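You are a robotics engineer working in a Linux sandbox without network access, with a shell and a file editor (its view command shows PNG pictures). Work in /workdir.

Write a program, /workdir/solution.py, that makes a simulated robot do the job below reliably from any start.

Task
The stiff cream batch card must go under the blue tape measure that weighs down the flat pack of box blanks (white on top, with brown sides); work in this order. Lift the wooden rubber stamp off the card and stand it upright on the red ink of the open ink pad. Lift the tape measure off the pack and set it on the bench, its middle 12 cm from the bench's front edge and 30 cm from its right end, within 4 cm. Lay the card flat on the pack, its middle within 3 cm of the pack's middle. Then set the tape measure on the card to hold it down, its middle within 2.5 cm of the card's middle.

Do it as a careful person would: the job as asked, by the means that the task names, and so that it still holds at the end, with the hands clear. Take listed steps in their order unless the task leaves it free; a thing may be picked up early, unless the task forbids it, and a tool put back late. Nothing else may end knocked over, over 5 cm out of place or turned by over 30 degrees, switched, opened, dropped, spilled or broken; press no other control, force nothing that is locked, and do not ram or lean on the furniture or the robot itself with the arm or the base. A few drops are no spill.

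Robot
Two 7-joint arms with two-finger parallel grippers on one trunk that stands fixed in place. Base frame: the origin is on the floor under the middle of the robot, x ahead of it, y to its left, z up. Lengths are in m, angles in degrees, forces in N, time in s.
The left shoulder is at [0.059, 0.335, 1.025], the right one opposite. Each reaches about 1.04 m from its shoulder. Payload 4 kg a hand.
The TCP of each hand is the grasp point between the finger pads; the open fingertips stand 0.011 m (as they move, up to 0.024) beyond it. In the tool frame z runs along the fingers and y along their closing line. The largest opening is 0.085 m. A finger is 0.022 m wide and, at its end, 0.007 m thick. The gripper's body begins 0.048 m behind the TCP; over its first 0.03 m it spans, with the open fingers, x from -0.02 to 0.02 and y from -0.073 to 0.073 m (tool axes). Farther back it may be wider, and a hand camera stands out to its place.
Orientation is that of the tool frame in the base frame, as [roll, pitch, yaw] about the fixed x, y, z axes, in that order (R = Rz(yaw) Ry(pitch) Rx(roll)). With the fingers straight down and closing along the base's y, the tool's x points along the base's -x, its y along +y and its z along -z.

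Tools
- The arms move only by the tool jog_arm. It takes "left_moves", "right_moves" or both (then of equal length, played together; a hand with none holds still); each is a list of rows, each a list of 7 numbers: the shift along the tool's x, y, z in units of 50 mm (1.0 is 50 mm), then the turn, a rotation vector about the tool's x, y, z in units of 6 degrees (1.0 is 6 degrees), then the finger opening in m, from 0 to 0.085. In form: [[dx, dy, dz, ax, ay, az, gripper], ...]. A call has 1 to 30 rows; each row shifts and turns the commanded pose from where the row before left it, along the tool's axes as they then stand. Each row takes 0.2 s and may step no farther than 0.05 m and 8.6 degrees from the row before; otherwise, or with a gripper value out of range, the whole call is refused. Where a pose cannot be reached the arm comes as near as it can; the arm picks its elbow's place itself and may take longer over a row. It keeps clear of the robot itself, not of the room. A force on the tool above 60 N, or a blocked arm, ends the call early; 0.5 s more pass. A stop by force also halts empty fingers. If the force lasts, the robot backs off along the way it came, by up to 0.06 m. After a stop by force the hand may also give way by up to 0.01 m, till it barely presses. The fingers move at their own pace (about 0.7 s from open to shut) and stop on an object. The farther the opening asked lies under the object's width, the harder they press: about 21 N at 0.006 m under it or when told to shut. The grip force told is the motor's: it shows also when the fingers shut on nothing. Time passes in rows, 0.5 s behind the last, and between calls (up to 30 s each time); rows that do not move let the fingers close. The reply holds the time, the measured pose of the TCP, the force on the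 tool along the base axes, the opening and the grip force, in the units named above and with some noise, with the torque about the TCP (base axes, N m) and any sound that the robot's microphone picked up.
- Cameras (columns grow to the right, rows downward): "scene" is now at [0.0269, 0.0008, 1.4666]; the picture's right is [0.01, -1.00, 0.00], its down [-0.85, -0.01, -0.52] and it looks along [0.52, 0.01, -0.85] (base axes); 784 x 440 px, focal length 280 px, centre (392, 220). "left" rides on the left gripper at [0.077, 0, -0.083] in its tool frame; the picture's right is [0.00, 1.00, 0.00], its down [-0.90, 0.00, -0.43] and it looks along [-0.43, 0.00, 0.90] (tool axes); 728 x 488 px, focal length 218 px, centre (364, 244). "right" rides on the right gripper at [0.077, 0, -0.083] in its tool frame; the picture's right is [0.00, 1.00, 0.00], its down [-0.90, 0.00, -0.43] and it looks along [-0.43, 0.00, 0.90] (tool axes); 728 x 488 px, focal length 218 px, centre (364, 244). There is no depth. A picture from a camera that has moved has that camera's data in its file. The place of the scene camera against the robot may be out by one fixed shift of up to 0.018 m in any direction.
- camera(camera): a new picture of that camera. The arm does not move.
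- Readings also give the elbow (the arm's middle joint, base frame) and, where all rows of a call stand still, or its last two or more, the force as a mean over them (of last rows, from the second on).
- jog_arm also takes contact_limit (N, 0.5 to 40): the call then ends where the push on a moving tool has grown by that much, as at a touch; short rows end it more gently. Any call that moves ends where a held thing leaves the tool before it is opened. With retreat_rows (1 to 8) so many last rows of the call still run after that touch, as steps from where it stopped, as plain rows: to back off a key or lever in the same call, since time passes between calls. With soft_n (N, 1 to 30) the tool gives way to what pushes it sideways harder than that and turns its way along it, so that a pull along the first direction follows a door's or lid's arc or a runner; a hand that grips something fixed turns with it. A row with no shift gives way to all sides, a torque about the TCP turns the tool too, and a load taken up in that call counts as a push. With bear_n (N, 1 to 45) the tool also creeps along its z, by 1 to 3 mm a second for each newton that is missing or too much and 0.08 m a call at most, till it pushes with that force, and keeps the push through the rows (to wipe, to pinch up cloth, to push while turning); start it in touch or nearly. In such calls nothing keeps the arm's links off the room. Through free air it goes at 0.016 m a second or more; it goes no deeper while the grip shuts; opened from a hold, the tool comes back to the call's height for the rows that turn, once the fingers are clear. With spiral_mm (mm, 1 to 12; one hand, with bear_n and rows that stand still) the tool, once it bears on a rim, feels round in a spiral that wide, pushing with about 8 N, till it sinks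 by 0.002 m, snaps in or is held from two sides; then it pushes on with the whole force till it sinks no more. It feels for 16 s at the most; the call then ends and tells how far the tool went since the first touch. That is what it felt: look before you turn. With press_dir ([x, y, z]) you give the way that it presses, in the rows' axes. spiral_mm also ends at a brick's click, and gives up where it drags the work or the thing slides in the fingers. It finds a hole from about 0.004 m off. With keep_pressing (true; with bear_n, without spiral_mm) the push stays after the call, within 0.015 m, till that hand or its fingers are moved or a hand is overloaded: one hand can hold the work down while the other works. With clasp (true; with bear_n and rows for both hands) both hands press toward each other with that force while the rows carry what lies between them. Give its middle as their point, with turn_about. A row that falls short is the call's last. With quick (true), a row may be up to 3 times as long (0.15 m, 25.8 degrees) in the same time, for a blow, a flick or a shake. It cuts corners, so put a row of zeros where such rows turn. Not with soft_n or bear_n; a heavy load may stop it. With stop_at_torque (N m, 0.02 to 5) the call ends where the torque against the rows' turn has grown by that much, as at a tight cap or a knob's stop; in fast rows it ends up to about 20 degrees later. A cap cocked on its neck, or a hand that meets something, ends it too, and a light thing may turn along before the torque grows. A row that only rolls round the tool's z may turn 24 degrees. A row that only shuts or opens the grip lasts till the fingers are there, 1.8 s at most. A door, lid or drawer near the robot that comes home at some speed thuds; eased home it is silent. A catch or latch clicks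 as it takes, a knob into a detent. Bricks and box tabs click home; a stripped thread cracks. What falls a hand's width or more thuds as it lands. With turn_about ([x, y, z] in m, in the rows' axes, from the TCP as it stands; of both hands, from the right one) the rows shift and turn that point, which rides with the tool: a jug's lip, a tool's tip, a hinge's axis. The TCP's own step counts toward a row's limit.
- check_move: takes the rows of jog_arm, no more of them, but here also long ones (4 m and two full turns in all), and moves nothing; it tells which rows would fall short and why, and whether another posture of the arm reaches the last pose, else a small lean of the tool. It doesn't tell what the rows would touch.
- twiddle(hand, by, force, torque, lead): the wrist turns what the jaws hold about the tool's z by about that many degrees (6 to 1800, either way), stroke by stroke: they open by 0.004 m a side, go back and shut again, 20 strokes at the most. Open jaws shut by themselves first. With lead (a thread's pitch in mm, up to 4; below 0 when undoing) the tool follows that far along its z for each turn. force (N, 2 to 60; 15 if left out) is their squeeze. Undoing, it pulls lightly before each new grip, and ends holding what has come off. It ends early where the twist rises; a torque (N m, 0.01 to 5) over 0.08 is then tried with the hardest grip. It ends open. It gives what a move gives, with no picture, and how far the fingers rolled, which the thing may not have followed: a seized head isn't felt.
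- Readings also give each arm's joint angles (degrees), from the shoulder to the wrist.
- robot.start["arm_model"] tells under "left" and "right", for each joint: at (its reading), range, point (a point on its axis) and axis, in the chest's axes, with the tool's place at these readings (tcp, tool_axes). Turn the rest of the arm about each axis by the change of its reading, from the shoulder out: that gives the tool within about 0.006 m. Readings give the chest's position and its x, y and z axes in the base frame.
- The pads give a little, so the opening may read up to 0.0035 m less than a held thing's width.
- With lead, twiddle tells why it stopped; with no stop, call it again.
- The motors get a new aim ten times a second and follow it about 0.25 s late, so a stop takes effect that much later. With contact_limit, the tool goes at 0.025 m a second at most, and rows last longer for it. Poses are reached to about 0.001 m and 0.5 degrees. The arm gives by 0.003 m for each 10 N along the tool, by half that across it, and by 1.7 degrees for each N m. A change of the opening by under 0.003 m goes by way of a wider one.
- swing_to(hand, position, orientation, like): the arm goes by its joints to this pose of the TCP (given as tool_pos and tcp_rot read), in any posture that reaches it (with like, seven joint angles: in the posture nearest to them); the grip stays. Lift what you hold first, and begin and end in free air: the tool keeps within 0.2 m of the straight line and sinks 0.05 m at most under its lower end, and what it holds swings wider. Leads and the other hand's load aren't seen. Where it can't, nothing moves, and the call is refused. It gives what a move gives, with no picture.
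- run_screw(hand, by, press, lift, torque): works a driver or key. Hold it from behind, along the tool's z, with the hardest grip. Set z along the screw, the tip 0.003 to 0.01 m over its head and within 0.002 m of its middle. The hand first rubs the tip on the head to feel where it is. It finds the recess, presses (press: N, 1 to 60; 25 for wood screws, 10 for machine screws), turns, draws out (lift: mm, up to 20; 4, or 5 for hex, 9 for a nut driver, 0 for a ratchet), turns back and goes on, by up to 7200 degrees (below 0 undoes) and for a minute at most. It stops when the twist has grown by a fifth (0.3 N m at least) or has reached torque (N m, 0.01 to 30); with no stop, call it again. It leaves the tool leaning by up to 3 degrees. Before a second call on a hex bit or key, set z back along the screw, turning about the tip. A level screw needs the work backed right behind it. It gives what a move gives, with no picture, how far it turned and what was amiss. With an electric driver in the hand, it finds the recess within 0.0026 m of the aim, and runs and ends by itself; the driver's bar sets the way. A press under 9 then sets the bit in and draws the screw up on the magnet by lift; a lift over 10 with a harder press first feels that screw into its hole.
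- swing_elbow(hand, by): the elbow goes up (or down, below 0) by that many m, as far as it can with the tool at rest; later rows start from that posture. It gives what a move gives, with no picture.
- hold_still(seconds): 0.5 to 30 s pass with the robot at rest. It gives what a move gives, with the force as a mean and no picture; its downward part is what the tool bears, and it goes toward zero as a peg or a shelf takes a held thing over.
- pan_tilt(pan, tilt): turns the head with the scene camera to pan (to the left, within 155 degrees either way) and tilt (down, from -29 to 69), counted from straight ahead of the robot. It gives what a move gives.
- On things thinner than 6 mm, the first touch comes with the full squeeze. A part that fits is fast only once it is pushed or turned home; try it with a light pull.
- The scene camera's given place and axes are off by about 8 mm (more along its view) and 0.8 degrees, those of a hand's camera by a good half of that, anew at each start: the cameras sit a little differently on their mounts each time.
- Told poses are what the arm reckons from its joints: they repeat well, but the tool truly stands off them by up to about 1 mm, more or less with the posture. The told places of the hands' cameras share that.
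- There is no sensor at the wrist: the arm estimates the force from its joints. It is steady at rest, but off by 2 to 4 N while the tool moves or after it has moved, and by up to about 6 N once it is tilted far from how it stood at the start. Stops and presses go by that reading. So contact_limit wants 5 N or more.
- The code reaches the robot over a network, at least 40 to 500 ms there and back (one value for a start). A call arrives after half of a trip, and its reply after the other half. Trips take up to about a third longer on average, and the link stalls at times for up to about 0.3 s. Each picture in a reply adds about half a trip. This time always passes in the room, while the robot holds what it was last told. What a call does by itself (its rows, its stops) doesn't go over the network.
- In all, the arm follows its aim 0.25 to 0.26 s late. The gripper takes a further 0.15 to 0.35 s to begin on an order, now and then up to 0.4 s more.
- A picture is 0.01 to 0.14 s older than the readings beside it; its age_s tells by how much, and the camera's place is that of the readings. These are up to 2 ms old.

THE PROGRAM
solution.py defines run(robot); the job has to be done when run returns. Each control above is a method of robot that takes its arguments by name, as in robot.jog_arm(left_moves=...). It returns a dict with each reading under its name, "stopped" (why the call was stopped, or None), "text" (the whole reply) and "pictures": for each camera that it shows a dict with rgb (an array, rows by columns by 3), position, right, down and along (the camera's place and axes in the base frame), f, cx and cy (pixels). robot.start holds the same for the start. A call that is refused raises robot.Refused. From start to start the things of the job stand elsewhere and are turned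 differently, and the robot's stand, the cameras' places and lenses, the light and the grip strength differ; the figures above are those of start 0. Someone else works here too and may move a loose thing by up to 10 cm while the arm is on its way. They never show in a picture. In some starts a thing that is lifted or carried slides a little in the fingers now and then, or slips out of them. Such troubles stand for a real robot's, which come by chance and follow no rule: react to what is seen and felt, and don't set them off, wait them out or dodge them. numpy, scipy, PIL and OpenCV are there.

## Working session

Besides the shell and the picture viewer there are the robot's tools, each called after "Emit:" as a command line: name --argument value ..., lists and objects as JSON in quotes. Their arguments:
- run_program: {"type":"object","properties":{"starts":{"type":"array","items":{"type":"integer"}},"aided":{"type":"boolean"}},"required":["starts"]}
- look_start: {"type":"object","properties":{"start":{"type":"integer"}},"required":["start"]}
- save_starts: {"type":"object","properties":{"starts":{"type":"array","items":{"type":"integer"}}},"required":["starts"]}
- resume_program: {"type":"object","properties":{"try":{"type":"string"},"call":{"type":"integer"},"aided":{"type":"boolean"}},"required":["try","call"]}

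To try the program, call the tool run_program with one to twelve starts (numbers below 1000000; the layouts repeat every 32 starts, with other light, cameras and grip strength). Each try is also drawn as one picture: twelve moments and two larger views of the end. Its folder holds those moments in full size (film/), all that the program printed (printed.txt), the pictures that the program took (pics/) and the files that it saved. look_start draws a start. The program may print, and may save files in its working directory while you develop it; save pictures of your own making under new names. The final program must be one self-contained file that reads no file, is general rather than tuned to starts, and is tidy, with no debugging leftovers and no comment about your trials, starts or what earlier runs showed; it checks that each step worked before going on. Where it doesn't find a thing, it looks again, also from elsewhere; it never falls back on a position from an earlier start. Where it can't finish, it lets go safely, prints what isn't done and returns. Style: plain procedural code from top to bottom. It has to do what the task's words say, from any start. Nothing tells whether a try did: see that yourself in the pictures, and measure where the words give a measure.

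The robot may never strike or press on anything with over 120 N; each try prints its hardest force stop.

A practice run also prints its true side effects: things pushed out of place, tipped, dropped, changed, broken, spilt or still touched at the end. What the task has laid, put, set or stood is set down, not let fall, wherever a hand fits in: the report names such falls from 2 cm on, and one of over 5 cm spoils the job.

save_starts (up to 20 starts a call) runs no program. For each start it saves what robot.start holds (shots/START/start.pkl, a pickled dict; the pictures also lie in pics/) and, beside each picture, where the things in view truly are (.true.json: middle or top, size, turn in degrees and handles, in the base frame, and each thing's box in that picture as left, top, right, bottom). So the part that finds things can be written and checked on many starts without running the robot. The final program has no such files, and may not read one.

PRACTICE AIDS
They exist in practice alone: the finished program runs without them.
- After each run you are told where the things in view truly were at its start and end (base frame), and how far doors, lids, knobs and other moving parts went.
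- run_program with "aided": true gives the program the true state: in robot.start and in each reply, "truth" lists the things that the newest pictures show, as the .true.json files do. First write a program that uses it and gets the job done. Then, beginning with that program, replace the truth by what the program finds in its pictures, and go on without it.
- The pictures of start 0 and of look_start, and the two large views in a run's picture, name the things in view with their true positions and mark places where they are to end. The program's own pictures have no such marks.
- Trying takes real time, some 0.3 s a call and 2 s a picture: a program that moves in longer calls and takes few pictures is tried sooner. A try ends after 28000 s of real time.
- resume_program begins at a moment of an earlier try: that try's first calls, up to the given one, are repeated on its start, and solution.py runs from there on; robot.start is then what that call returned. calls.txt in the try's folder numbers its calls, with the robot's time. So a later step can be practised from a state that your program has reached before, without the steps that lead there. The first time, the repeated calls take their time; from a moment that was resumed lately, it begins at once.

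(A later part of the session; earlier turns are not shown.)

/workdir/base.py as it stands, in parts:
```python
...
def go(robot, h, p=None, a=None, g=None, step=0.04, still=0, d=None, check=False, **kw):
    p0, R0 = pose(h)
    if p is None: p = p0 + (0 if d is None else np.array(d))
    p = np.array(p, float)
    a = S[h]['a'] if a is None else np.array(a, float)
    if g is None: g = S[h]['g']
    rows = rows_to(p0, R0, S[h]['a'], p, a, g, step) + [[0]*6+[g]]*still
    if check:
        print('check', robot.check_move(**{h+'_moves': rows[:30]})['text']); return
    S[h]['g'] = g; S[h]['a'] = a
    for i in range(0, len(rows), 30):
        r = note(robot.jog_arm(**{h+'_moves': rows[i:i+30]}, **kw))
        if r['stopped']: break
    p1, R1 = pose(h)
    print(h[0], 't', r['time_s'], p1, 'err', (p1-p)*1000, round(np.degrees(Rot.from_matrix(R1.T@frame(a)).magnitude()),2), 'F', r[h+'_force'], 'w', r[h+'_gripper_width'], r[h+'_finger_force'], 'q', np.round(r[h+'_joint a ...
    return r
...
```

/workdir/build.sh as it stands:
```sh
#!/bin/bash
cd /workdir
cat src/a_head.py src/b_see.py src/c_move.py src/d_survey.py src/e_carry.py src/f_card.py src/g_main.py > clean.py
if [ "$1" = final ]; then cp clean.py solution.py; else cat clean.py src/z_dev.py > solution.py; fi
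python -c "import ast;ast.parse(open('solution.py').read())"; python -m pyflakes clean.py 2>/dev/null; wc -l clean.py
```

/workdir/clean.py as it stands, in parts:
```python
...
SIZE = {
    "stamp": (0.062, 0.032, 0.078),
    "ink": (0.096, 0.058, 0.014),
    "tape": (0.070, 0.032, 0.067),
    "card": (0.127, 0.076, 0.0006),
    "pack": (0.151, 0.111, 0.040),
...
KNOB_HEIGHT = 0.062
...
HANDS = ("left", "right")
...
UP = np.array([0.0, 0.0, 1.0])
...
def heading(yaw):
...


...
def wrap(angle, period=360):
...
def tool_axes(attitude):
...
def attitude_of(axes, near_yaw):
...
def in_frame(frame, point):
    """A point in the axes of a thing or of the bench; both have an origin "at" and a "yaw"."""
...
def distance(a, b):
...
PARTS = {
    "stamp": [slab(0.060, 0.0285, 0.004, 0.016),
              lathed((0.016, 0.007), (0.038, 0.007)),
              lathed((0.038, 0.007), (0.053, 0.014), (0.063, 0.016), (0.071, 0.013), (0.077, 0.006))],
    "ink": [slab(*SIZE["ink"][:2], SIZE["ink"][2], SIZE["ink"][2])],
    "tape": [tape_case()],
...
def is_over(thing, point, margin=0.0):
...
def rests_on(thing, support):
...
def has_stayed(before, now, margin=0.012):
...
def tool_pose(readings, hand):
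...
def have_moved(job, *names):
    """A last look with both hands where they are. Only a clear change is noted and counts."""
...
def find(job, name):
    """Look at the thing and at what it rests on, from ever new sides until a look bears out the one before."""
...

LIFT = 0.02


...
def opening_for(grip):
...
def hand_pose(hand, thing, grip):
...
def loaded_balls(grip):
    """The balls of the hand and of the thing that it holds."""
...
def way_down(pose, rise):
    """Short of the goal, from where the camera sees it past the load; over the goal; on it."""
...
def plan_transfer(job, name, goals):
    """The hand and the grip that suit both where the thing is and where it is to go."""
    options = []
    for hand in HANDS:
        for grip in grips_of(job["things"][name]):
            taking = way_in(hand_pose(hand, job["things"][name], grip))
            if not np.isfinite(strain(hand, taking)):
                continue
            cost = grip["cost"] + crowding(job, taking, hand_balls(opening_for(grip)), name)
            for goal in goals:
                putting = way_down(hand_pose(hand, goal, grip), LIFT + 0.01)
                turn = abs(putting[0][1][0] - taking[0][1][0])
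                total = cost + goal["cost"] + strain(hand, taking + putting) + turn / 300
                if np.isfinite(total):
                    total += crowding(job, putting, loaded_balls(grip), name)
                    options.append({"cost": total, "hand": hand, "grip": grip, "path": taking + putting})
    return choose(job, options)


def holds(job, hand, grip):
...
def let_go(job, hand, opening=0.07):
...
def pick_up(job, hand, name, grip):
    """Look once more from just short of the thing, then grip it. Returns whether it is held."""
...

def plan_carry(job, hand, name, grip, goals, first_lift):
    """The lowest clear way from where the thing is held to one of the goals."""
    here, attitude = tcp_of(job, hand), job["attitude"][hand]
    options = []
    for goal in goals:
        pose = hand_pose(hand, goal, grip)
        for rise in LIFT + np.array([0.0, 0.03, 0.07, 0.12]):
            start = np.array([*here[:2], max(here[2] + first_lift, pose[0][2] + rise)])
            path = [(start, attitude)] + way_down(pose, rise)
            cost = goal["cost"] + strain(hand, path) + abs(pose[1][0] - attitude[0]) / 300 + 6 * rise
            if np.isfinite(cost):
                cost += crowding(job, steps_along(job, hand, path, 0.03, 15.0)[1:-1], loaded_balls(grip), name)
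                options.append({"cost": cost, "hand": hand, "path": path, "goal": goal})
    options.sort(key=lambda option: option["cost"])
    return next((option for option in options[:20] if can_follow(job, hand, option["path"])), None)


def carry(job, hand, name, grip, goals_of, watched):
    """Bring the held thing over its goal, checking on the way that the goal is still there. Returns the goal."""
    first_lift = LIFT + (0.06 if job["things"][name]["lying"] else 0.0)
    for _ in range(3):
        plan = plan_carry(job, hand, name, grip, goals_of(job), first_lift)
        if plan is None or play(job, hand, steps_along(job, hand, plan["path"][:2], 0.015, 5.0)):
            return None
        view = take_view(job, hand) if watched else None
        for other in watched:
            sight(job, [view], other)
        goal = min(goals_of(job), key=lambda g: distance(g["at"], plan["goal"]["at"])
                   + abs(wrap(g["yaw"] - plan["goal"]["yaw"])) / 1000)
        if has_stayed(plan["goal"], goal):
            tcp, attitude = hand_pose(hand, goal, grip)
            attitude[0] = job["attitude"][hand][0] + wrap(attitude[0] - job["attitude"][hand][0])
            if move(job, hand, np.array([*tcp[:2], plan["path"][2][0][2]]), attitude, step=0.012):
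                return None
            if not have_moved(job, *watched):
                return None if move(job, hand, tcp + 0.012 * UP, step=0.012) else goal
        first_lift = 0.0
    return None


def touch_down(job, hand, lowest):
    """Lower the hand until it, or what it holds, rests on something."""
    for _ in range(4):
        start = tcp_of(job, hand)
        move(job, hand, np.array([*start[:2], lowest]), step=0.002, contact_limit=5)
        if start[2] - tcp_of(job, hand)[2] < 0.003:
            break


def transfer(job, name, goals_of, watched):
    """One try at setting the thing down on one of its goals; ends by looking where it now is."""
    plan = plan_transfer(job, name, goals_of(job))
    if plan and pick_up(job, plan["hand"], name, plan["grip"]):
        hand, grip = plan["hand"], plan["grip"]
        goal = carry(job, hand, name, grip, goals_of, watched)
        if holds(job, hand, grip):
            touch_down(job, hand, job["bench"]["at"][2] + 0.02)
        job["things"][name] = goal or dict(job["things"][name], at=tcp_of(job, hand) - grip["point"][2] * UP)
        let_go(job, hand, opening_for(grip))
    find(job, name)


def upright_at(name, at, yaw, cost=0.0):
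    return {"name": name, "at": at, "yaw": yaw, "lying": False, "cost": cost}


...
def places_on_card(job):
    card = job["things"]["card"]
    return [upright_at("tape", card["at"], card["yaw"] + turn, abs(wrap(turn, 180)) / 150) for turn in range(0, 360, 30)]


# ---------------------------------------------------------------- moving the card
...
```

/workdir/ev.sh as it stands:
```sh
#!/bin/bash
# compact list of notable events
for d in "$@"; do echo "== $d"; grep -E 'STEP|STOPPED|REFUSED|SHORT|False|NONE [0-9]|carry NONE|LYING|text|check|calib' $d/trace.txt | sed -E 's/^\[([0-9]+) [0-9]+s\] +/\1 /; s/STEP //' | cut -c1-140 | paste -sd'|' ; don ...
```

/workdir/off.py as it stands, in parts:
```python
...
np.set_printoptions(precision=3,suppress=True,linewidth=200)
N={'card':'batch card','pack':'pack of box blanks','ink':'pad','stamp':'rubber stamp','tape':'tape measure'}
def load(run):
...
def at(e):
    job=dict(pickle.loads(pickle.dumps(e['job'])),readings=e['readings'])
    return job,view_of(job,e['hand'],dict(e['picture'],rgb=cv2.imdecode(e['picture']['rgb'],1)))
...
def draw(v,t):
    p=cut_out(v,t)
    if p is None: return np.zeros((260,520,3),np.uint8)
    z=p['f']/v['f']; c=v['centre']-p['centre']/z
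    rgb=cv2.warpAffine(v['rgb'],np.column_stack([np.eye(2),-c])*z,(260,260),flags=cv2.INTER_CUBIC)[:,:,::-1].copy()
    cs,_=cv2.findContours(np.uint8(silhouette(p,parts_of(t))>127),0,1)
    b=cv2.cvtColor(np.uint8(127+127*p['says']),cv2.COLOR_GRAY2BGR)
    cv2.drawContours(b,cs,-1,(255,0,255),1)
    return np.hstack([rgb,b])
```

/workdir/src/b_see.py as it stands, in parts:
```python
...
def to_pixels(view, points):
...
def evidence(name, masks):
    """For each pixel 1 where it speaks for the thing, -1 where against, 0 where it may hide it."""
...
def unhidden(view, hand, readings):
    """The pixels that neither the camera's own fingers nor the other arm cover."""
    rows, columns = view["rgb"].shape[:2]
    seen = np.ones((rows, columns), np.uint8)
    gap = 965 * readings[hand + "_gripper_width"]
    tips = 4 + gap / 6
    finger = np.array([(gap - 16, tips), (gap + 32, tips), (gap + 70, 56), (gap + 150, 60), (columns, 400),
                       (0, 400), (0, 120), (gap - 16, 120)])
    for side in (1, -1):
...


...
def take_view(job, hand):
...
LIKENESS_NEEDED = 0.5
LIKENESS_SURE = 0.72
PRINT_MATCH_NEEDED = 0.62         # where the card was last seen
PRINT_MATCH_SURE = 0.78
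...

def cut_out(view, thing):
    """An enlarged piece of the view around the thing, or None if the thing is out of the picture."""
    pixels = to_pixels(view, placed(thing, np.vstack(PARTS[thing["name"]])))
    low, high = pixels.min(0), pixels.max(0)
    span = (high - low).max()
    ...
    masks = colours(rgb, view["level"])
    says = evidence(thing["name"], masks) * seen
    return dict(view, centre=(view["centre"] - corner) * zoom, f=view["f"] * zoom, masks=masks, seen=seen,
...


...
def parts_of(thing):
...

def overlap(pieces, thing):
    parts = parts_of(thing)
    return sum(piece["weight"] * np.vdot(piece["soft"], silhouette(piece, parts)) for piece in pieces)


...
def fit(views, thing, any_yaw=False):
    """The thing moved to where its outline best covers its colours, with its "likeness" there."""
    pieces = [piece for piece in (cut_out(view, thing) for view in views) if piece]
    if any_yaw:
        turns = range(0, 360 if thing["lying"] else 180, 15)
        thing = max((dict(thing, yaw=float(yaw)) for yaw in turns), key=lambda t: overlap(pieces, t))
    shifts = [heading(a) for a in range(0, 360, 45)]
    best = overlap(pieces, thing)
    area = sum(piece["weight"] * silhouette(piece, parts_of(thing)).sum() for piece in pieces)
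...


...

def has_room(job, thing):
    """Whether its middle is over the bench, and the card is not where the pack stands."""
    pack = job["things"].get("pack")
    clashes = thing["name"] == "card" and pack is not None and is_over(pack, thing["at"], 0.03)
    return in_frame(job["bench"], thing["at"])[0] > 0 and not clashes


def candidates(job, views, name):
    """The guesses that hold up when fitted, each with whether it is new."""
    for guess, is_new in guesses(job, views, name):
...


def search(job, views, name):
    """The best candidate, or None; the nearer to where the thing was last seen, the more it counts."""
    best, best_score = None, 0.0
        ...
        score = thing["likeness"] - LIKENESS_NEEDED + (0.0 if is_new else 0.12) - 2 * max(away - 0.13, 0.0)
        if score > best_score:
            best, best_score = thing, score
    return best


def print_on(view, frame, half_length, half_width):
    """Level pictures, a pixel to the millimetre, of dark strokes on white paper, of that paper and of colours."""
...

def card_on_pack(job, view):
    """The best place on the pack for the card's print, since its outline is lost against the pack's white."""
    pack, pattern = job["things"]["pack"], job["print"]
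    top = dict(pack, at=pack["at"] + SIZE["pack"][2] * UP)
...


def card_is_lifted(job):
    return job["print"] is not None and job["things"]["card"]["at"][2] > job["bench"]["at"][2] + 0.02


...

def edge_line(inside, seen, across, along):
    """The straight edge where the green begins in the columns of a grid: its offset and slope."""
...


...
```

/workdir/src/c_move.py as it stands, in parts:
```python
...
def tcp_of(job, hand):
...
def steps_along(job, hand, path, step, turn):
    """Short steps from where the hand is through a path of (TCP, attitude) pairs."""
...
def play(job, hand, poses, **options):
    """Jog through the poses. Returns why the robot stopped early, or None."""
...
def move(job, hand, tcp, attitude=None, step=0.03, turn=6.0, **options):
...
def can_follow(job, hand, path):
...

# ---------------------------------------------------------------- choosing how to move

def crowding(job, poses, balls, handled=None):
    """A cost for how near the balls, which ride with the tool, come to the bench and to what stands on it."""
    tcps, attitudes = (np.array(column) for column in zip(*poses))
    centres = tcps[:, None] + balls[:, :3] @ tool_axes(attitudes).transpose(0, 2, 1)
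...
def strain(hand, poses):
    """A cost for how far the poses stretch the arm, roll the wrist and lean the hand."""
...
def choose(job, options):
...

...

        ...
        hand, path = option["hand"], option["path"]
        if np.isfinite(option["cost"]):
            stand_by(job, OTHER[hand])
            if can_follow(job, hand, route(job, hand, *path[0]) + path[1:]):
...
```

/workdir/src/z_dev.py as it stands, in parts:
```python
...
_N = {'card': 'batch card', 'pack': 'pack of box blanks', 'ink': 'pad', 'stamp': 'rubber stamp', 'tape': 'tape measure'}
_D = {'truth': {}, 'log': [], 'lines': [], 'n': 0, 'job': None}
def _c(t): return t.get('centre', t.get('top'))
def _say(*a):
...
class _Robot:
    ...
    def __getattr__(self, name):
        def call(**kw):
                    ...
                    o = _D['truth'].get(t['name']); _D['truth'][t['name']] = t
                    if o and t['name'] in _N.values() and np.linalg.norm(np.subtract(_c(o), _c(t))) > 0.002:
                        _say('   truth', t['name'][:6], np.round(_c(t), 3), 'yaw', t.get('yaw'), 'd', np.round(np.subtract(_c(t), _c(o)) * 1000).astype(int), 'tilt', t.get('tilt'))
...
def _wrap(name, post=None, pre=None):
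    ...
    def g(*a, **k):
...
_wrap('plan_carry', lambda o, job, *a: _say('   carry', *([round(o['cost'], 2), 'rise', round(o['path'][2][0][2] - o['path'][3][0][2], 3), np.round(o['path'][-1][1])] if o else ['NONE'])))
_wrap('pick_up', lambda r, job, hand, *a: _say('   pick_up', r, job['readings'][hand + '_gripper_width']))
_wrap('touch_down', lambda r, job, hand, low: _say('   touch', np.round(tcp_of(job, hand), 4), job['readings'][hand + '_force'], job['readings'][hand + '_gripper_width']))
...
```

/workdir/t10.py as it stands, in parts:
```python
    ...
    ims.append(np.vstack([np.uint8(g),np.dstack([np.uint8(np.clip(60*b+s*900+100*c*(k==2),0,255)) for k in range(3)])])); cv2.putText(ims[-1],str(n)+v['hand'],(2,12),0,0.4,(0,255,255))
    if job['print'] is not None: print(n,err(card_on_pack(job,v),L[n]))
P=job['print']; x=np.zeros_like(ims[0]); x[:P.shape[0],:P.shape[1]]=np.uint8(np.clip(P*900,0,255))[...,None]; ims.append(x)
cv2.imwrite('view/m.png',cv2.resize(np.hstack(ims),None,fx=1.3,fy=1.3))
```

```bash
cd /workdir; cat > tr.sh <<'E'
#!/bin/bash
awk -v a=$2 -v b=$3 '{n=substr($1,2)+0; if(n>=a&&n<=b)print}' runs/$1/trace.txt | cut -c1-${4:-140}
E
chmod +x tr.sh; ./ev.sh runs/017_start{41,47,55,56} | cut -c1-800; for s in 41 47 55; do echo "-- $s"; grep -A45 -m1 'STEP set_tape_on_card' runs/017_start$s/trace.txt | grep -v 'sight ink' | head -24 | cut -c1-130; done
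```

```text
== runs/017_start41
18 calib 20 1.0 z 0.7801|18 stand_stamp_on_ink|39 set_tape_aside|62 push_card_to_edge|77 lift_card_onto_pack|99 push_card_onto_pack|114 set_tape_on_card|124 STOPPED stopped in row 15 (left hand): the held thing left the tool; the commanded pose is now the measured one|131 set_tape_on_card|156 set_tape_aside|165 pick_up False 0.0705|167 set_tape_aside|176 pick_up False 0.0705|178 set_tape_aside|187 pick_up False 0.0705|189 set_tape_aside|198 pick_up False 0.0705|200 set_tape_aside|209 pick_up False 0.0705|211 set_tape_aside|220 pick_up False 0.0705
== runs/017_start47
20 calib 18 1.0 z 0.7794|20 stand_stamp_on_ink|41 set_tape_aside|63 push_card_to_edge|78 lift_card_onto_pack|102 push_card_onto_pack|117 set_tape_on_card|139 STOPPED stopped in row 11 (left hand): the arm was blocked; the commanded pose is now the measured one|163 sight tape 2 [1.034 0.286 0.779] 141 LYING L=0.55 err [72  3] 71
== runs/017_start55
19 calib 20 1.0 z 0.7799|19 stand_stamp_on_ink|40 set_tape_aside|61 push_card_to_edge|76 lift_card_onto_pack|99 push_card_onto_pack|114 set_tape_on_card|142 set_tape_on_card
== runs/017_start56
18 calib 20 1.0 z 0.7787|18 stand_stamp_on_ink|43 set_tape_aside|54 STOPPED stopped in row 16 (left hand): the held thing left the tool; the commanded pose is now the measured one|60 set_tape_aside|82 push_card_to_edge|92 push_card_to_edge|107 STOPPED stopped in row 2 (left hand): the held thing left the tool; the commanded pose is now the measured one|111 lift_card_onto_pack|133 push_card_onto_pack|148 set_tape_on_card
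-- 41
[114 248s] STEP set_tape_on_card
[115 248s]    choose left 2.94 [118. -50.   0.] [121. -50.   0.]
[117 257s]    sight tape left [ 0.671 -0.299  0.78 ] 120 L=0.86 err [ 0 -1] 0
[120 259s]    sight tape 2 [ 0.671 -0.298  0.78 ] 121 L=0.77 err [0 0] 1
[122 265s]    pick_up True 0.0321
[123 265s]    carry 1.25 rise 0.02 [121. -50.   0.]
[124 265s] STOPPED stopped in row 15 (left hand): the held thing left the tool; the commanded pose is now the measured one
[129 280s]    truth tape m [ 0.666 -0.222  0.813] yaw -59.0 d [-5 76  0] tilt 1
[129 280s]    sight tape right [ 0.668 -0.22   0.78 ] 122 L=0.83 err [2 2] 1
[131 283s]    sight tape 2 [ 0.669 -0.222  0.78 ] 120 L=0.80 err [3 0] -1
[131 283s] STEP set_tape_on_card
[133 286s]    choose left 2.71 [120. -40.   0.] [121. -40.   0.]
[135 291s]    sight tape left [ 0.666 -0.223  0.78 ] 121 L=0.85 err [ 0 -1] -0
[138 293s]    sight tape 2 [ 0.666 -0.224  0.78 ] 121 L=0.81 err [ 0 -2] 0
[140 299s]    pick_up True 0.0321
[141 299s]    carry 1.03 rise 0.02 [121. -40.   0.]
[144 308s]    truth tape m [0.656 0.247 0.829] yaw -59.0 d [-10 469  16] tilt 3
[144 308s]    truth batch  [0.729 0.296 0.82 ] yaw -130.0 d [ 32 113   0] tilt 0
[144 308s]    truth pack o [0.738 0.307 0.8  ] yaw -43.0 d [ 38 107   0] tilt 0
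[144 308s]    sight pack left NONE
[144 308s]    sight card left [0.797 0.321 0.78 ] 47 L=0.77 err [68 25] -3
[145 308s]    carry 1.56 rise 0.05 [167. -40.   0.]
[147 313s]    truth tape m [0.719 0.336 0.821] yaw -13.0 d [63 89 -8] tilt 3
[147 313s]    truth batch  [0.805 0.386 0.82 ] yaw -139.0 d [76 90  0] tilt 0
-- 47
[117 267s] STEP set_tape_on_card
[118 267s]    choose left 2.77 [119. -40.   0.] [120. -40.   0.]
[120 275s]    sight tape left [ 0.617 -0.26   0.779] 120 L=0.82 err [-1  2] 0
[123 278s]    sight tape 2 [ 0.618 -0.261  0.779] 120 L=0.77 err [0 1] 0
[125 284s]    pick_up True 0.032
[126 284s]    carry 1.09 rise 0.02 [120. -40.   0.]
[129 294s]    truth tape m [0.61  0.302 0.872] yaw -60.0 d [ -8 564  59] tilt 5
[129 294s]    sight pack left [0.65  0.249 0.779] 90 L=0.99 err [ 0 -1] 0
[129 294s]    sight card left [0.888 0.288 0.779] 3 L=0.75 err [236  54] -87
[130 294s]    carry 18.32 rise 0.09 [153. -40.   0.]
[132 301s]    truth tape m [0.819 0.323 0.901] yaw -28.0 d [209  21  29] tilt 5
[132 301s]    sight pack left NONE
[132 301s]    sight card left [0.938 0.279 0.779] -2 L=0.76 err [286  45] 88
[133 301s]    carry 22.72 rise 0.14 [178. -40.  -0.]
[135 305s]    truth tape m [0.861 0.282 0.951] yaw -2.0 d [ 42 -41  50] tilt 5
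[135 305s]    sight pack left NONE
[135 305s]    sight card left NONE
[137 308s]    truth tape m [0.941 0.278 0.95 ] yaw -2.0 d [80 -4 -1] tilt 5
[138 308s]    sight pack 2 [0.652 0.26  0.779] 90 L=0.98 err [ 2 10] -0
[138 308s]    sight card 2 NONE
[139 308s] STOPPED stopped in row 11 (left hand): the arm was blocked; the commanded pose is now the measured one
[140 314s]    touch [0.9495 0.2806 0.869 ] [-0.7, 0.0, 0.6] 0.032
[144 320s]    truth tape m [0.962 0.283 0.82 ] yaw -110.0 d [  21    5 -130] tilt 99
[144 320s]    sight card left [0.885 0.29  0.779] -2 L=0.61 err [233  56] 88
-- 55
[114 224s] STEP set_tape_on_card
[116 230s]    choose right 2.66 [-150.  -40.    0.] [-121.  -40.   -0.]
[118 233s]    sight tape right [ 0.617 -0.248  0.78 ] 30 L=0.89 err [-3 -1] -1
[121 235s]    sight tape 2 [ 0.617 -0.248  0.78 ] 30 L=0.82 err [-3 -1] -1
[123 240s]    pick_up True 0.032
[124 240s]    carry 0.96 rise 0.02 [-121.  -40.   -0.]
[127 248s]    truth tape m [0.615 0.169 0.834] yaw -121.0 d [ -5 416  21] tilt 4
[127 248s]    truth batch  [0.653 0.266 0.82 ] yaw -99.0 d [ 2 33  0] tilt 0
[127 248s]    truth pack o [0.652 0.279 0.8  ] yaw -7.0 d [ 2 29  0] tilt 0
[127 248s]    sight pack right [0.649 0.277 0.78 ] 82 L=0.93 err [-3 -2] -1
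[127 248s]    sight card right [0.65  0.266 0.82 ] 441 L=0.95 err [-3  0] -0
[128 248s]    carry 0.89 rise 0.02 [-129.  -40.    0.]
[130 251s]    truth tape m [0.606 0.21  0.835] yaw -129.0 d [-9 41  1] tilt 4
[130 251s]    truth batch  [0.655 0.302 0.82 ] yaw -107.0 d [ 2 36  0] tilt 0
[130 251s]    truth pack o [0.656 0.314 0.8  ] yaw -15.0 d [ 4 35  0] tilt 0
[130 251s]    sight pack right [0.654 0.313 0.78 ] 75 L=0.92 err [-2 -1] -0
[130 251s]    sight card right [0.653 0.302 0.82 ] 432 L=0.95 err [-2  0] -1
[131 251s]    carry 1.2 rise 0.02 [-138.  -40.   -0.]
[133 254s]    truth tape m [0.6   0.253 0.834] yaw -138.0 d [-6 43 -1] tilt 4
[133 254s]    truth batch  [0.66  0.338 0.82 ] yaw -116.0 d [ 5 36  0] tilt 0
[133 254s]    truth pack o [0.663 0.349 0.8  ] yaw -24.0 d [ 7 35  0] tilt 0
[133 254s]    sight pack right [0.66  0.348 0.78 ] 66 L=0.92 err [-3 -1] 0
[133 254s]    sight card right [0.658 0.337 0.82 ] 425 L=0.95 err [-2 -1] 1
[135 260s]    touch [0.5934 0.2477 0.8614] [-1.3, -1.9, -1.0] 0.032
```

```bash
cd /workdir; cat > t14.py <<'E'
from off import *
ims=[]
for a in sys.argv[1:]:
    run,n=a.split(':'); L,_=load(run); e=L[int(n)]; job,v=at(e)
    im=v['rgb'][:,:,::-1].copy()
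    for h in HANDS:
        tcp,ax=tool_pose(e['readings'],h)
        if e['readings'][h+'_gripper_width']<0.04:
            for nm in ('tape measure','rubber stamp'):
                t=e['truth'][nm]
                if np.linalg.norm(t['centre']-tcp)<0.09: print(a,h,nm,'offset',np.round(t['centre']-tcp,3),'tool',np.round((t['centre']-tcp)@ax,3),'tilt',t['tilt'],'w',e['readings'][h+'_gripper_width'],e['readings'][h+'_finger_force'])
    cv2.putText(im,a,(4,16),0,0.5,(0,255,255)); ims.append(cv2.resize(im,None,fx=0.75,fy=0.75,interpolation=cv2.INTER_AREA))
while len(ims)%3: ims.append(np.zeros_like(ims[0]))
cv2.imwrite('view/m.png',np.vstack([np.hstack(ims[i:i+3]) for i in range(0,len(ims),3)]))
E
python t14.py 017_start55:127 017_start41:144 017_start47:129 017_start59:124 017_start55:29 017_start54:129 2>&1 | tail -8; grep -h 'truth tape' runs/01[457]*/trace.txt | grep -v '0.81[0-9]\]\|0.85[0-9]\]' | awk '{print $8,$NF}' | sort | uniq -c | paste -sd' '
```

```text
017_start55:127 right tape measure offset [ 0.005  0.006 -0.045] tool [-0.023  0.001  0.04 ] tilt 4 w 0.032 34.4
017_start41:144 left tape measure offset [ 0.    -0.001 -0.05 ] tool [-0.031  0.     0.039] tilt 3 w 0.0321 32.5
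017_start47:129 left tape measure offset [ 0.002 -0.002 -0.009] tool [-0.004 -0.     0.009] tilt 5 w 0.032 40.7
Traceback (most recent call last):
  File "/workdir/t14.py", line 4, in <module>
    run,n=a.split(':'); L,_=load(run); e=L[int(n)]; job,v=at(e)
                                         ~^^^^^^^^
KeyError: 124
      1 0.82 99       1 0.821] 1       1 0.821] 3       1 0.829] 3       2 0.834] 4       1 0.835] 4       1 0.867] 3       1 0.868] 5       1 0.869] 0       1 0.869] 3       1 0.869] 4       1 0.87 0       4 0.871] 0       1 0.871] 3       2 0.871] 4       5 0.872] 0       2 0.872] 1       1 0.872] 3       1 0.872] 4       1 0.872] 5       7 0.873] 0       1 0.873] 4       4 0.874] 0       5 0.874] 1       2 0.875] 0       3 0.875] 1       1 0.901] 5       1 0.95 5       1 0.951] 5
```

```bash
cd /workdir; grep -h 'sight card' runs/017_start54/trace.txt | tail -4 | cut -c1-60; grep -h 'sight ink' runs/017_start55/trace.txt | head -3 | cut -c1-60;  python t14.py 017_start55:127 017_start41:144 017_start47:129 017_start55:29 017_start54:127 017_start54:129 2>&1 | tail -8
```

```text
[116 251s]    sight card 2 [0.699 0.283 0.819] 449 L=0.93 er
[128 277s]    sight card left [0.7   0.28  0.819] 450 L=0.91
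[131 282s]    sight card 2 NONE
[138 297s]    sight card left [0.698 0.283 0.819] 449 L=0.82
[19 46s]    sight ink 8 [ 0.791 -0.123  0.78 ] 14 L=0.95 err
[30 66s]    sight ink right [ 0.792 -0.122  0.78 ] 14 L=1.00
[33 68s]    sight ink 2 [ 0.793 -0.122  0.78 ] 13 L=0.94 err
017_start55:127 right tape measure offset [ 0.005  0.006 -0.045] tool [-0.023  0.001  0.04 ] tilt 4 w 0.032 34.4
017_start41:144 left tape measure offset [ 0.    -0.001 -0.05 ] tool [-0.031  0.     0.039] tilt 3 w 0.0321 32.5
017_start47:129 left tape measure offset [ 0.002 -0.002 -0.009] tool [-0.004 -0.     0.009] tilt 5 w 0.032 40.7
Traceback (most recent call last):
  File "/workdir/t14.py", line 4, in <module>
    run,n=a.split(':'); L,_=load(run); e=L[int(n)]; job,v=at(e)
                                         ~^^^^^^^^
KeyError: 29
```

View /workdir/view/m.png

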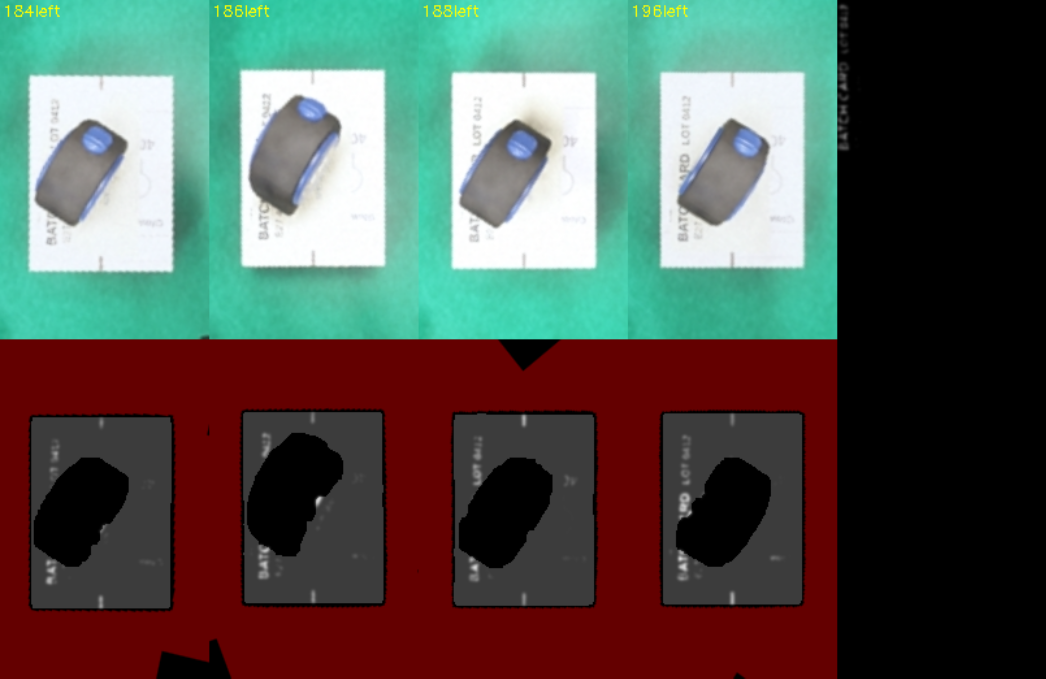

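```bash
cd /workdir; python t14.py 017_start55:127 017_start41:144 017_start47:129 017_start55:30 017_start54:128 017_start54:131 2>&1 | tail -3
```

```text
017_start55:30 right rubber stamp offset [ 0.001  0.002 -0.021] tool [-0.01  -0.002  0.018] tilt 6 w 0.0308 34.8
017_start54:128 left tape measure offset [ 0.    -0.001 -0.005] tool [-0.003  0.     0.004] tilt 0 w 0.0321 32.6
017_start54:131 left tape measure offset [-0.001  0.    -0.005] tool [-0.004  0.     0.004] tilt 0 w 0.0321 33.0
```

View /workdir/view/m.png

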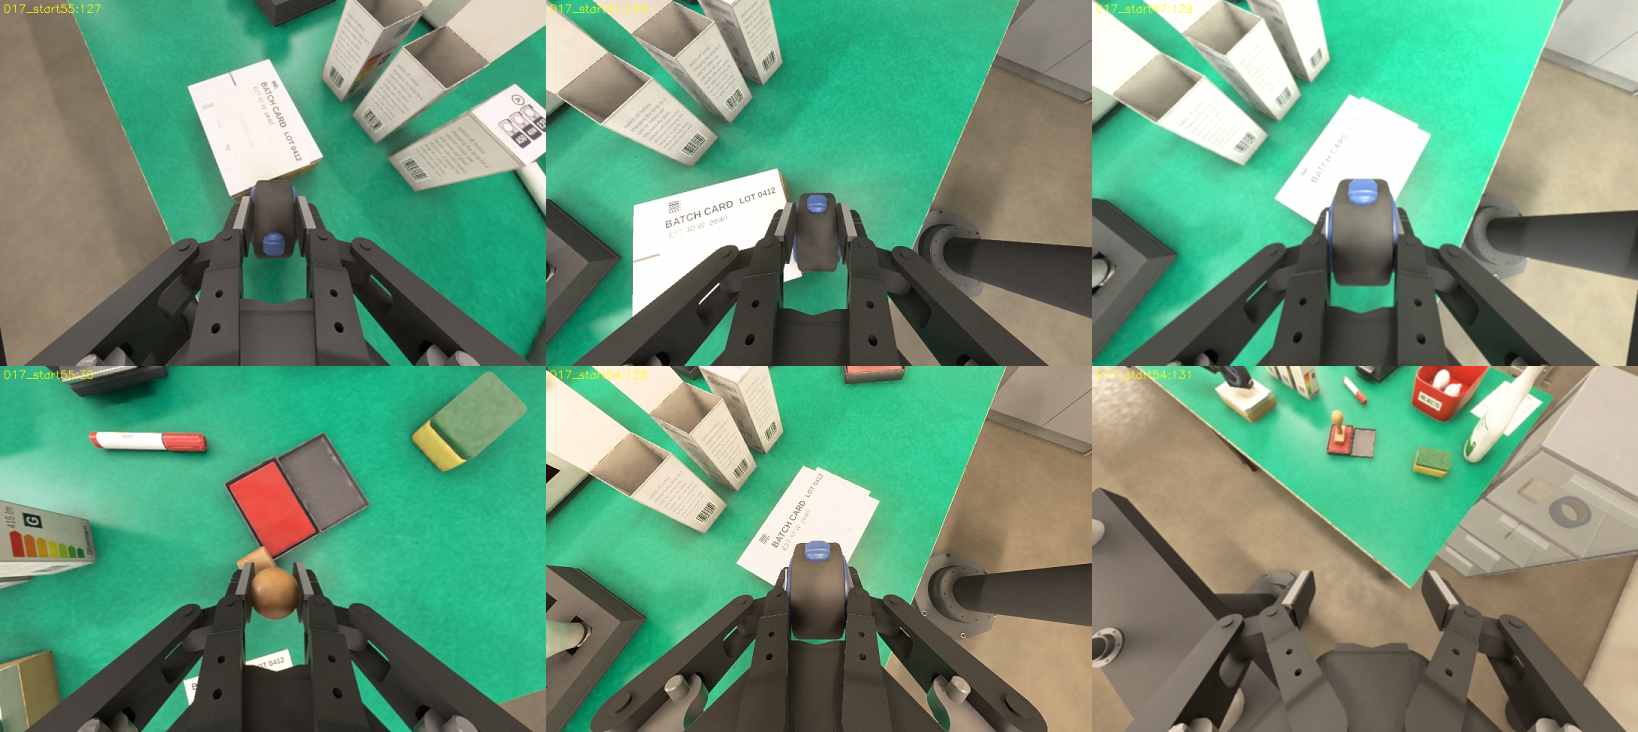

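```bash
cd /workdir; python - <<'E'
p='src/b_see.py'; s=open(p).read()
s=s.replace('''    gap = 965 * readings[hand + "_gripper_width"]
    tips = 4 + gap / 6
''','''    gap = 965 * readings[hand + "_gripper_width"]
    tips, palm = 4 + gap / 6, 185 - 0.83 * gap
''').replace("(0, 400), (0, 120), (gap - 16, 120)])","(0, 400), (0, palm), (gap - 16, palm)])")
old=s[s.index("def cut_out"):s.index("    low, high = pixels.min(0)")]
s=s.replace(old,'''def cut_out(view, name, parts):
    """An enlarged piece of the view around a thing's parts, or None if they are out of the picture."""
    pixels = to_pixels(view, np.vstack(parts))
''').replace('says = evidence(thing["name"], masks) * seen','says = evidence(name, masks) * seen')
s=s.replace('''def overlap(pieces, thing):
    parts = parts_of(thing)
    return''','''def overlap(pieces, parts):
    return''')
s=s.replace("(cut_out(view, thing) for view in views)",'(cut_out(view, thing["name"], parts_of(thing)) for view in views)')
s=s.replace("overlap(pieces, t)","overlap(pieces, parts_of(t))").replace("best = overlap(pieces, thing)","best = overlap(pieces, parts_of(thing))")
open(p,'w').write(s)
s=open('off.py').read().replace("p=cut_out(v,t)","p=cut_out(v,t['name'],parts_of(t))"); open('off.py','w').write(s)
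E
./build.sh; cat > t15.py <<'E'
from off import *
R=[]
for run in sorted(glob.glob('runs/01[3457]*')):
    L,_=load(run[5:])
    for n,e in L.items():
        h=e['hand']
        if not 0.02<e['readings'][h+'_gripper_width']<0.036: continue
        tcp,ax=tool_pose(e['readings'],h)
        for name in ('tape','stamp'):
            t=e['truth'][N[name]]
            if np.linalg.norm(t['centre']-tcp)>0.07: continue
            job,v=at(e); att=attitude_of(ax,0)
            z=0.04 if name=='tape' else KNOB_HEIGHT
            yaw=att[0] if name=='tape' else t['yaw']
            parts=parts_of(dict(name=name,at=tcp-z*UP,yaw=yaw,lying=False))
            piece=cut_out(v,name,parts); ahead=heading(att[0])
            sh=[(d,s) for d in np.arange(-0.01,0.056,0.005) for s in np.arange(-0.012,0.013,0.004)]
            sc=[overlap([piece],[p+s*ahead-d*UP for p in parts]) for d,s in sh]
            d,s=sh[int(np.argmax(sc))]
            true=tcp[2]-z-(t['centre'][2]-SIZE[name][2]/2)
            R.append((name,round(true*1000),round(d*1000),round((t['centre']-tcp)@ahead*1000),round(s*1000),round(att[1]),run[5:],n))
for name in ('tape','stamp'):
    print(name,' '.join(f"{r[1]}>{r[2]}({r[3]}>{r[4]})" for r in sorted(R) if r[0]==name))
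print([r for r in R if abs(r[1]-r[2])>9])
E
python t15.py
```

```text
1314 clean.py
tape -4>-5(-2>0) -4>0(-2>0) -3>-5(-1>0) -3>-5(-1>0) -2>-10(-1>4) -2>-5(-3>0) -2>-5(-2>0) -2>0(1>0) -1>-10(0>4) -1>-10(1>0) -1>-5(-3>0) -1>-5(-2>0) -1>0(1>0) 0>-10(0>0) 0>-10(5>0) 0>-10(5>0) 0>0(-3>0) 0>0(-3>0) 0>0(-2>-4) 0>0(-2>-4) 0>0(-1>0) 0>0(-1>0) 1>-5(-2>4) 1>0(-1>-4) 1>0(1>0) 1>0(1>0) 1>5(0>0) 1>5(2>0) 1>5(2>0) 1>10(0>-4) 2>-5(-2>4) 2>0(-2>0) 2>5(-3>0) 2>5(-1>-4) 2>5(-1>0) 2>5(0>0) 2>5(0>0) 2>5(0>0) 2>5(1>0) 2>5(2>0) 3>-10(0>0) 3>0(-2>0) 3>5(-3>0) 3>5(-3>0) 3>5(-2>0) 3>5(-2>0) 3>5(1>0) 3>5(1>0) 5>0(-2>0) 5>5(-2>0) 5>5(-1>0) 6>5(-1>0) 39>40(-8>-8) 39>40(-8>-8) 39>45(-8>-8) 43>40(-1>-4) 43>40(-1>-4) 43>45(-1>-4)
stamp -4>-5(-1>-4) -4>-5(1>0) -4>-5(1>0) -3>0(-1>0) -3>0(0>0) -3>10(-1>4) -2>-10(-2>-4) -2>0(-3>-4) -2>0(-1>0) -2>0(0>0) -2>0(1>0) -2>10(-1>4) -1>-10(-2>-4) -1>-10(2>0) -1>-5(-4>-4) -1>-5(-1>-4) -1>-5(-1>-4) -1>-5(0>-4) -1>-5(3>0) -1>0(-3>-4) -1>0(-3>0) -1>0(-2>0) -1>0(-1>0) -1>0(-1>0) -1>0(1>0) -1>0(1>0) -1>0(2>0) -1>0(2>0) -1>0(2>0) -1>0(3>0) -1>5(-2>0) -1>5(-1>0) -1>5(-1>0) -1>5(-1>0) -1>5(2>0) 0>0(-1>0) 0>0(-1>0) 0>0(0>0) 0>0(0>0) 0>0(1>0) 0>0(1>0) 0>5(-3>0) 0>5(-1>4) 0>5(0>0) 0>5(0>4) 0>5(2>0) 1>-5(-3>-4) 1>-5(2>0) 1>0(1>0) 1>0(1>0) 1>5(-1>0) 1>5(0>-4) 1>5(0>0) 1>5(1>-4) 1>5(1>0) 2>-5(1>0) 2>0(1>-4) 2>5(2>0) 2>10(-1>0) 3>5(2>0)
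[('tape', 0, -10, 0, 0, -30, '017_start53', 133), ('stamp', -2, 10, -1, 4, -30, '017_start55', 30), ('stamp', -3, 10, -1, 4, -30, '017_start55', 33), ('tape', 0, -10, 5, 0, -10, '017_start55', 153), ('tape', 0, -10, 5, 0, -10, '017_start55', 155), ('tape', 3, -10, 0, 0, -30, '017_start59', 125)]
```

```bash
cd /workdir; python - <<'E'
p='src/e_carry.py'; s=open(p).read()
s=s.replace("LIFT = 0.02\n","LIFT = 0.025\nSLIDE_NOTICED = 0.012\n")
old=s[s.index("def plan_carry"):s.index("def touch_down")]
new='''def plan_carry(job, hand, name, grip, goals, first_lift):
    """The lowest clear way from where the thing is held to one of the goals."""
    here, attitude = tcp_of(job, hand), job["attitude"][hand]
    options = []
    for goal in goals:
        pose = hand_pose(hand, goal, grip)
        for rise in LIFT + np.array([0.0, 0.03, 0.07, 0.12]):
            start = np.array([*here[:2], max(here[2] + first_lift, pose[0][2] + rise)])
            path = [(start, attitude)] + way_down(pose, rise)
            cost = goal["cost"] + strain(hand, path) + abs(pose[1][0] - attitude[0]) / 300 + 6 * rise
            if cost < MOST_COST:
                cost += crowding(job, steps_along(job, hand, path, 0.03, 15.0)[1:-1], loaded_balls(grip), name)
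            if cost < MOST_COST:
                options.append({"cost": cost, "hand": hand, "path": path, "goal": goal})
    options.sort(key=lambda option: option["cost"])
    return next((option for option in options[:20] if can_follow(job, hand, option["path"])), None)


def slide_of(job, hand, name, grip):
    """How far the held thing has slid down in the fingers, going by its outline between them."""
    tcp, axes = tool_pose(job["readings"], hand)
    parts = [tcp + (part - grip["point"]) @ tool_axes(grip["attitude"]) @ axes.T for part in PARTS[name]]
    pieces = [cut_out(take_view(job, hand), name, parts)]
    ahead = heading(job["attitude"][hand][0])
    shifts = [forth * ahead - down * UP for down in np.arange(0, 0.051, 0.005) for forth in np.arange(-3, 4) * 0.004]
    return -max(shifts, key=lambda shift: overlap(pieces, [part + shift for part in parts]))[2]


def follow(job, hand, name, grip, path):
    """Carry the thing along the path in short stages. Returns whether it came through sitting as it was gripped.

    If it slides, the hand rises by as much and the grip is corrected.
    """
    poses = steps_along(job, hand, path, 0.014, 5.0)
    for first in range(0, len(poses) - 1, 3):
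        if play(job, hand, poses[first:first + 4]) or not holds(job, hand, grip):
            return False
        slide = slide_of(job, hand, name, grip)
        if slide > SLIDE_NOTICED:
            thing_axes = tool_pose(job["readings"], hand)[1] @ tool_axes(grip["attitude"]).T
            grip["point"] = grip["point"] + slide * UP @ thing_axes
            move(job, hand, tcp_of(job, hand) + slide * UP, step=0.012)
            return False
    return True


def carry(job, hand, name, grip, goals_of, watched):
    """Bring the held thing over a goal, checking on the way that the goal is still there. Returns the goal."""
    first_lift = LIFT + (0.06 if job["things"][name]["lying"] else 0.0)
    for _ in range(6):
        plan = holds(job, hand, grip) and plan_carry(job, hand, name, grip, goals_of(job), first_lift)
        if not plan:
            break
        first_lift = 0.0
        if not follow(job, hand, name, grip, plan["path"][:2]):
            continue
        views = [take_view(job, hand)]
        for other in watched:
            sight(job, views, other)
        goal = min(goals_of(job), key=lambda g: distance(g["at"], plan["goal"]["at"])
                   + abs(wrap(g["yaw"] - plan["goal"]["yaw"])) / 1000)
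        tcp, attitude = hand_pose(hand, goal, grip)
        attitude[0] = job["attitude"][hand][0] + wrap(attitude[0] - job["attitude"][hand][0])
        over = np.array([*tcp[:2], plan["path"][2][0][2]])
        if (has_stayed(plan["goal"], goal) and follow(job, hand, name, grip, [(over, attitude)])
                and not have_moved(job, *watched)):
            return goal
    return None


'''
s=s.replace(old,new)
old=s[s.index("def touch_down"):s.index("def upright_at")]
new='''def touch_down(job, hand, lowest):
    """Lower the hand until it, or what it holds, rests on something."""
    for _ in range(4):
        start = tcp_of(job, hand)
        move(job, hand, np.array([*start[:2], lowest]), step=0.002, contact_limit=5)
        if start[2] - tcp_of(job, hand)[2] < 0.003:
            break


def transfer(job, name, places_of, watched):
    """One try at setting the thing on one of its places, or else upright where it is; ends with a look at it."""
    thing = job["things"][name]
    retreats = [upright_at(name, thing["at"], thing["yaw"] + turn, 4.0) for turn in range(0, 360, 45)]
    plan = plan_transfer(job, name, places_of(job) + (retreats if thing["lying"] else []))
    if plan and pick_up(job, plan["hand"], name, plan["grip"]):
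        hand, grip = plan["hand"], plan["grip"]
        goal = carry(job, hand, name, grip, lambda job: places_of(job) + retreats, watched)
        if holds(job, hand, grip):
            touch_down(job, hand, job["bench"]["at"][2] + 0.02)
        job["things"][name] = goal or dict(thing, at=tcp_of(job, hand) - grip["point"][2] * UP)
        let_go(job, hand, opening_for(grip))
    find(job, name)


'''
s=s.replace(old,new)
s=s.replace('''    card = job["things"]["card"]
    return [upright_at("tape", card["at"], card["yaw"] + turn, abs(wrap(turn, 180)) / 150) for turn in range(0, 360, 30)]
''','''    card = job["things"]["card"]
    turns = range(0, 360, 30) if rests_on(card, job["things"]["pack"]) else ()
    return [upright_at("tape", card["at"], card["yaw"] + turn, abs(wrap(turn, 180)) / 150) for turn in turns]
''')
s=s.replace("putting = way_down(hand_pose(hand, goal, grip), LIFT + 0.01)","putting = way_down(hand_pose(hand, goal, grip), LIFT)")
open(p,'w').write(s)

p='src/c_move.py'; s=open(p).read()
s=s.replace('''# ---------------------------------------------------------------- choosing how to move
''','''# ---------------------------------------------------------------- choosing how to move

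MOST_COST = 8.0                     # a dearer way would brush against something

''')
s=s.replace('''        if np.isfinite(option["cost"]):
''','''        if option["cost"] < MOST_COST:
''')
open(p,'w').write(s)

p='src/b_see.py'; s=open(p).read()
old=s[s.index("def has_room"):s.index("def candidates")]
s=s.replace(old,'''def has_room(job, thing):
    """Whether its middle is over the bench, at a place where nothing else is known to stand."""
    pack = job["things"].get("pack")
    under_pack = thing["name"] == "card" and pack is not None and is_over(pack, thing["at"], 0.03)
    in_clutter = job["clutter"].query(thing["at"] + 0.03 * UP)[0] < 0.012
    return in_frame(job["bench"], thing["at"])[0] > 0 and not under_pack and not in_clutter


''')
old=s[s.index("def card_on_pack"):s.index("    pack, pattern = job")]
s=s.replace(old,'''def match_print(job, view):
    """The best place on the pack for the card's print, or None."""
''')
old=s[s.index("def card_is_lifted"):s.index("def edge_line")]
s=s.replace(old,'''def card_on_pack(job, views):
    """The card found by its print, since its outline is lost against the pack's white; or None."""
    before = job["things"]["card"]
    matches = [card for card in (match_print(job, view) for view in views) if card
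               and card["likeness"] > (PRINT_MATCH_NEEDED if has_stayed(before, card) else PRINT_MATCH_SURE)]
    return max(matches, key=lambda card: card["likeness"], default=None)


def card_is_lifted(job):
    return job["things"]["card"]["at"][2] > job["bench"]["at"][2] + 0.02


def sight(job, views, name):
    """Note where the views show the thing, and return it; or None if they do not."""
    if name != "card" or job["print"] is None:
        thing = search(job, views, name)
    elif card_is_lifted(job):
        thing = card_on_pack(job, views) or search(job, views, name, CARD_LIKENESS_ELSEWHERE)
    else:
        thing = search(job, views, name, CARD_LIKENESS_ELSEWHERE) or card_on_pack(job, views)
    if thing:
        job["things"][name] = thing
    return thing


''')
s=s.replace('''def search(job, views, name):
''','''def search(job, views, name, needed_elsewhere=LIKENESS_NEEDED):
''').replace('''        if score > best_score:
            best, best_score = thing, score
    return best


def print_on''','''        if score > best_score and (away < 0.012 or thing["likeness"] > needed_elsewhere):
            best, best_score = thing, score
    return best


def print_on''')
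s=s.replace("PRINT_MATCH_NEEDED = 0.62 ","CARD_LIKENESS_ELSEWHERE = 0.8       # white boxes can pass for the card at less\nPRINT_MATCH_NEEDED = 0.62 ")
open(p,'w').write(s)
s=open('src/z_dev.py').read()
s=s.replace("_wrap('pick_up'","_wrap('slide_of', lambda r, *a: r > 0.012 and _say('   SLIDE', round(r, 3)))\n_wrap('pick_up'")
s=s.replace("if o and t['name'] in _N.values() and np.linalg.norm(np.subtract(_c(o), _c(t))) > 0.002:","if o and t['name'] in _N.values() and np.linalg.norm(np.subtract(_c(o), _c(t))) > 0.002 and not (_D['job'] and 0.0 in _D['job']['opening'].values() and t['name'] in ('tape measure', 'rubber stamp')):")
open('src/z_dev.py','w').write(s)
s=open('off.py').read().replace("readings=e['readings'])","readings=e['readings'],clutter=cKDTree([np.zeros(3)]))"); open('off.py','w').write(s)
E
sed -i 's/card_on_pack(job,v)/match_print(job,v)/' t10.py t12.py; sed -i "s/|LYING|/|LYING|SLIDE|/" ev.sh; ./build.sh; grep -n -A12 '^def search' clean.py
```

```text
1361 clean.py
416:def search(job, views, name, needed_elsewhere=LIKENESS_NEEDED):
417-    """The best candidate, or None; the nearer to where the thing was last seen, the more it counts."""
418-    best, best_score = None, 0.0
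419-    for thing, is_new in candidates(job, views, name):
420-        if not is_new and thing["likeness"] > LIKENESS_SURE:
421-            return thing
422-        away = distance(thing["at"], job["things"].get(name, thing)["at"])
423-        score = thing["likeness"] - LIKENESS_NEEDED + (0.0 if is_new else 0.12) - 2 * max(away - 0.13, 0.0)
424-        if score > best_score and (away < 0.012 or thing["likeness"] > needed_elsewhere):
425-            best, best_score = thing, score
426-    return best
427-
428-
```

```bash
cd /workdir; sed -i 's/if not is_new and thing\["likeness"\] > LIKENESS_SURE:/if not is_new and thing["likeness"] > max(LIKENESS_SURE, needed_elsewhere):/' src/b_see.py; ./build.sh
```

```text
1361 clean.py
```

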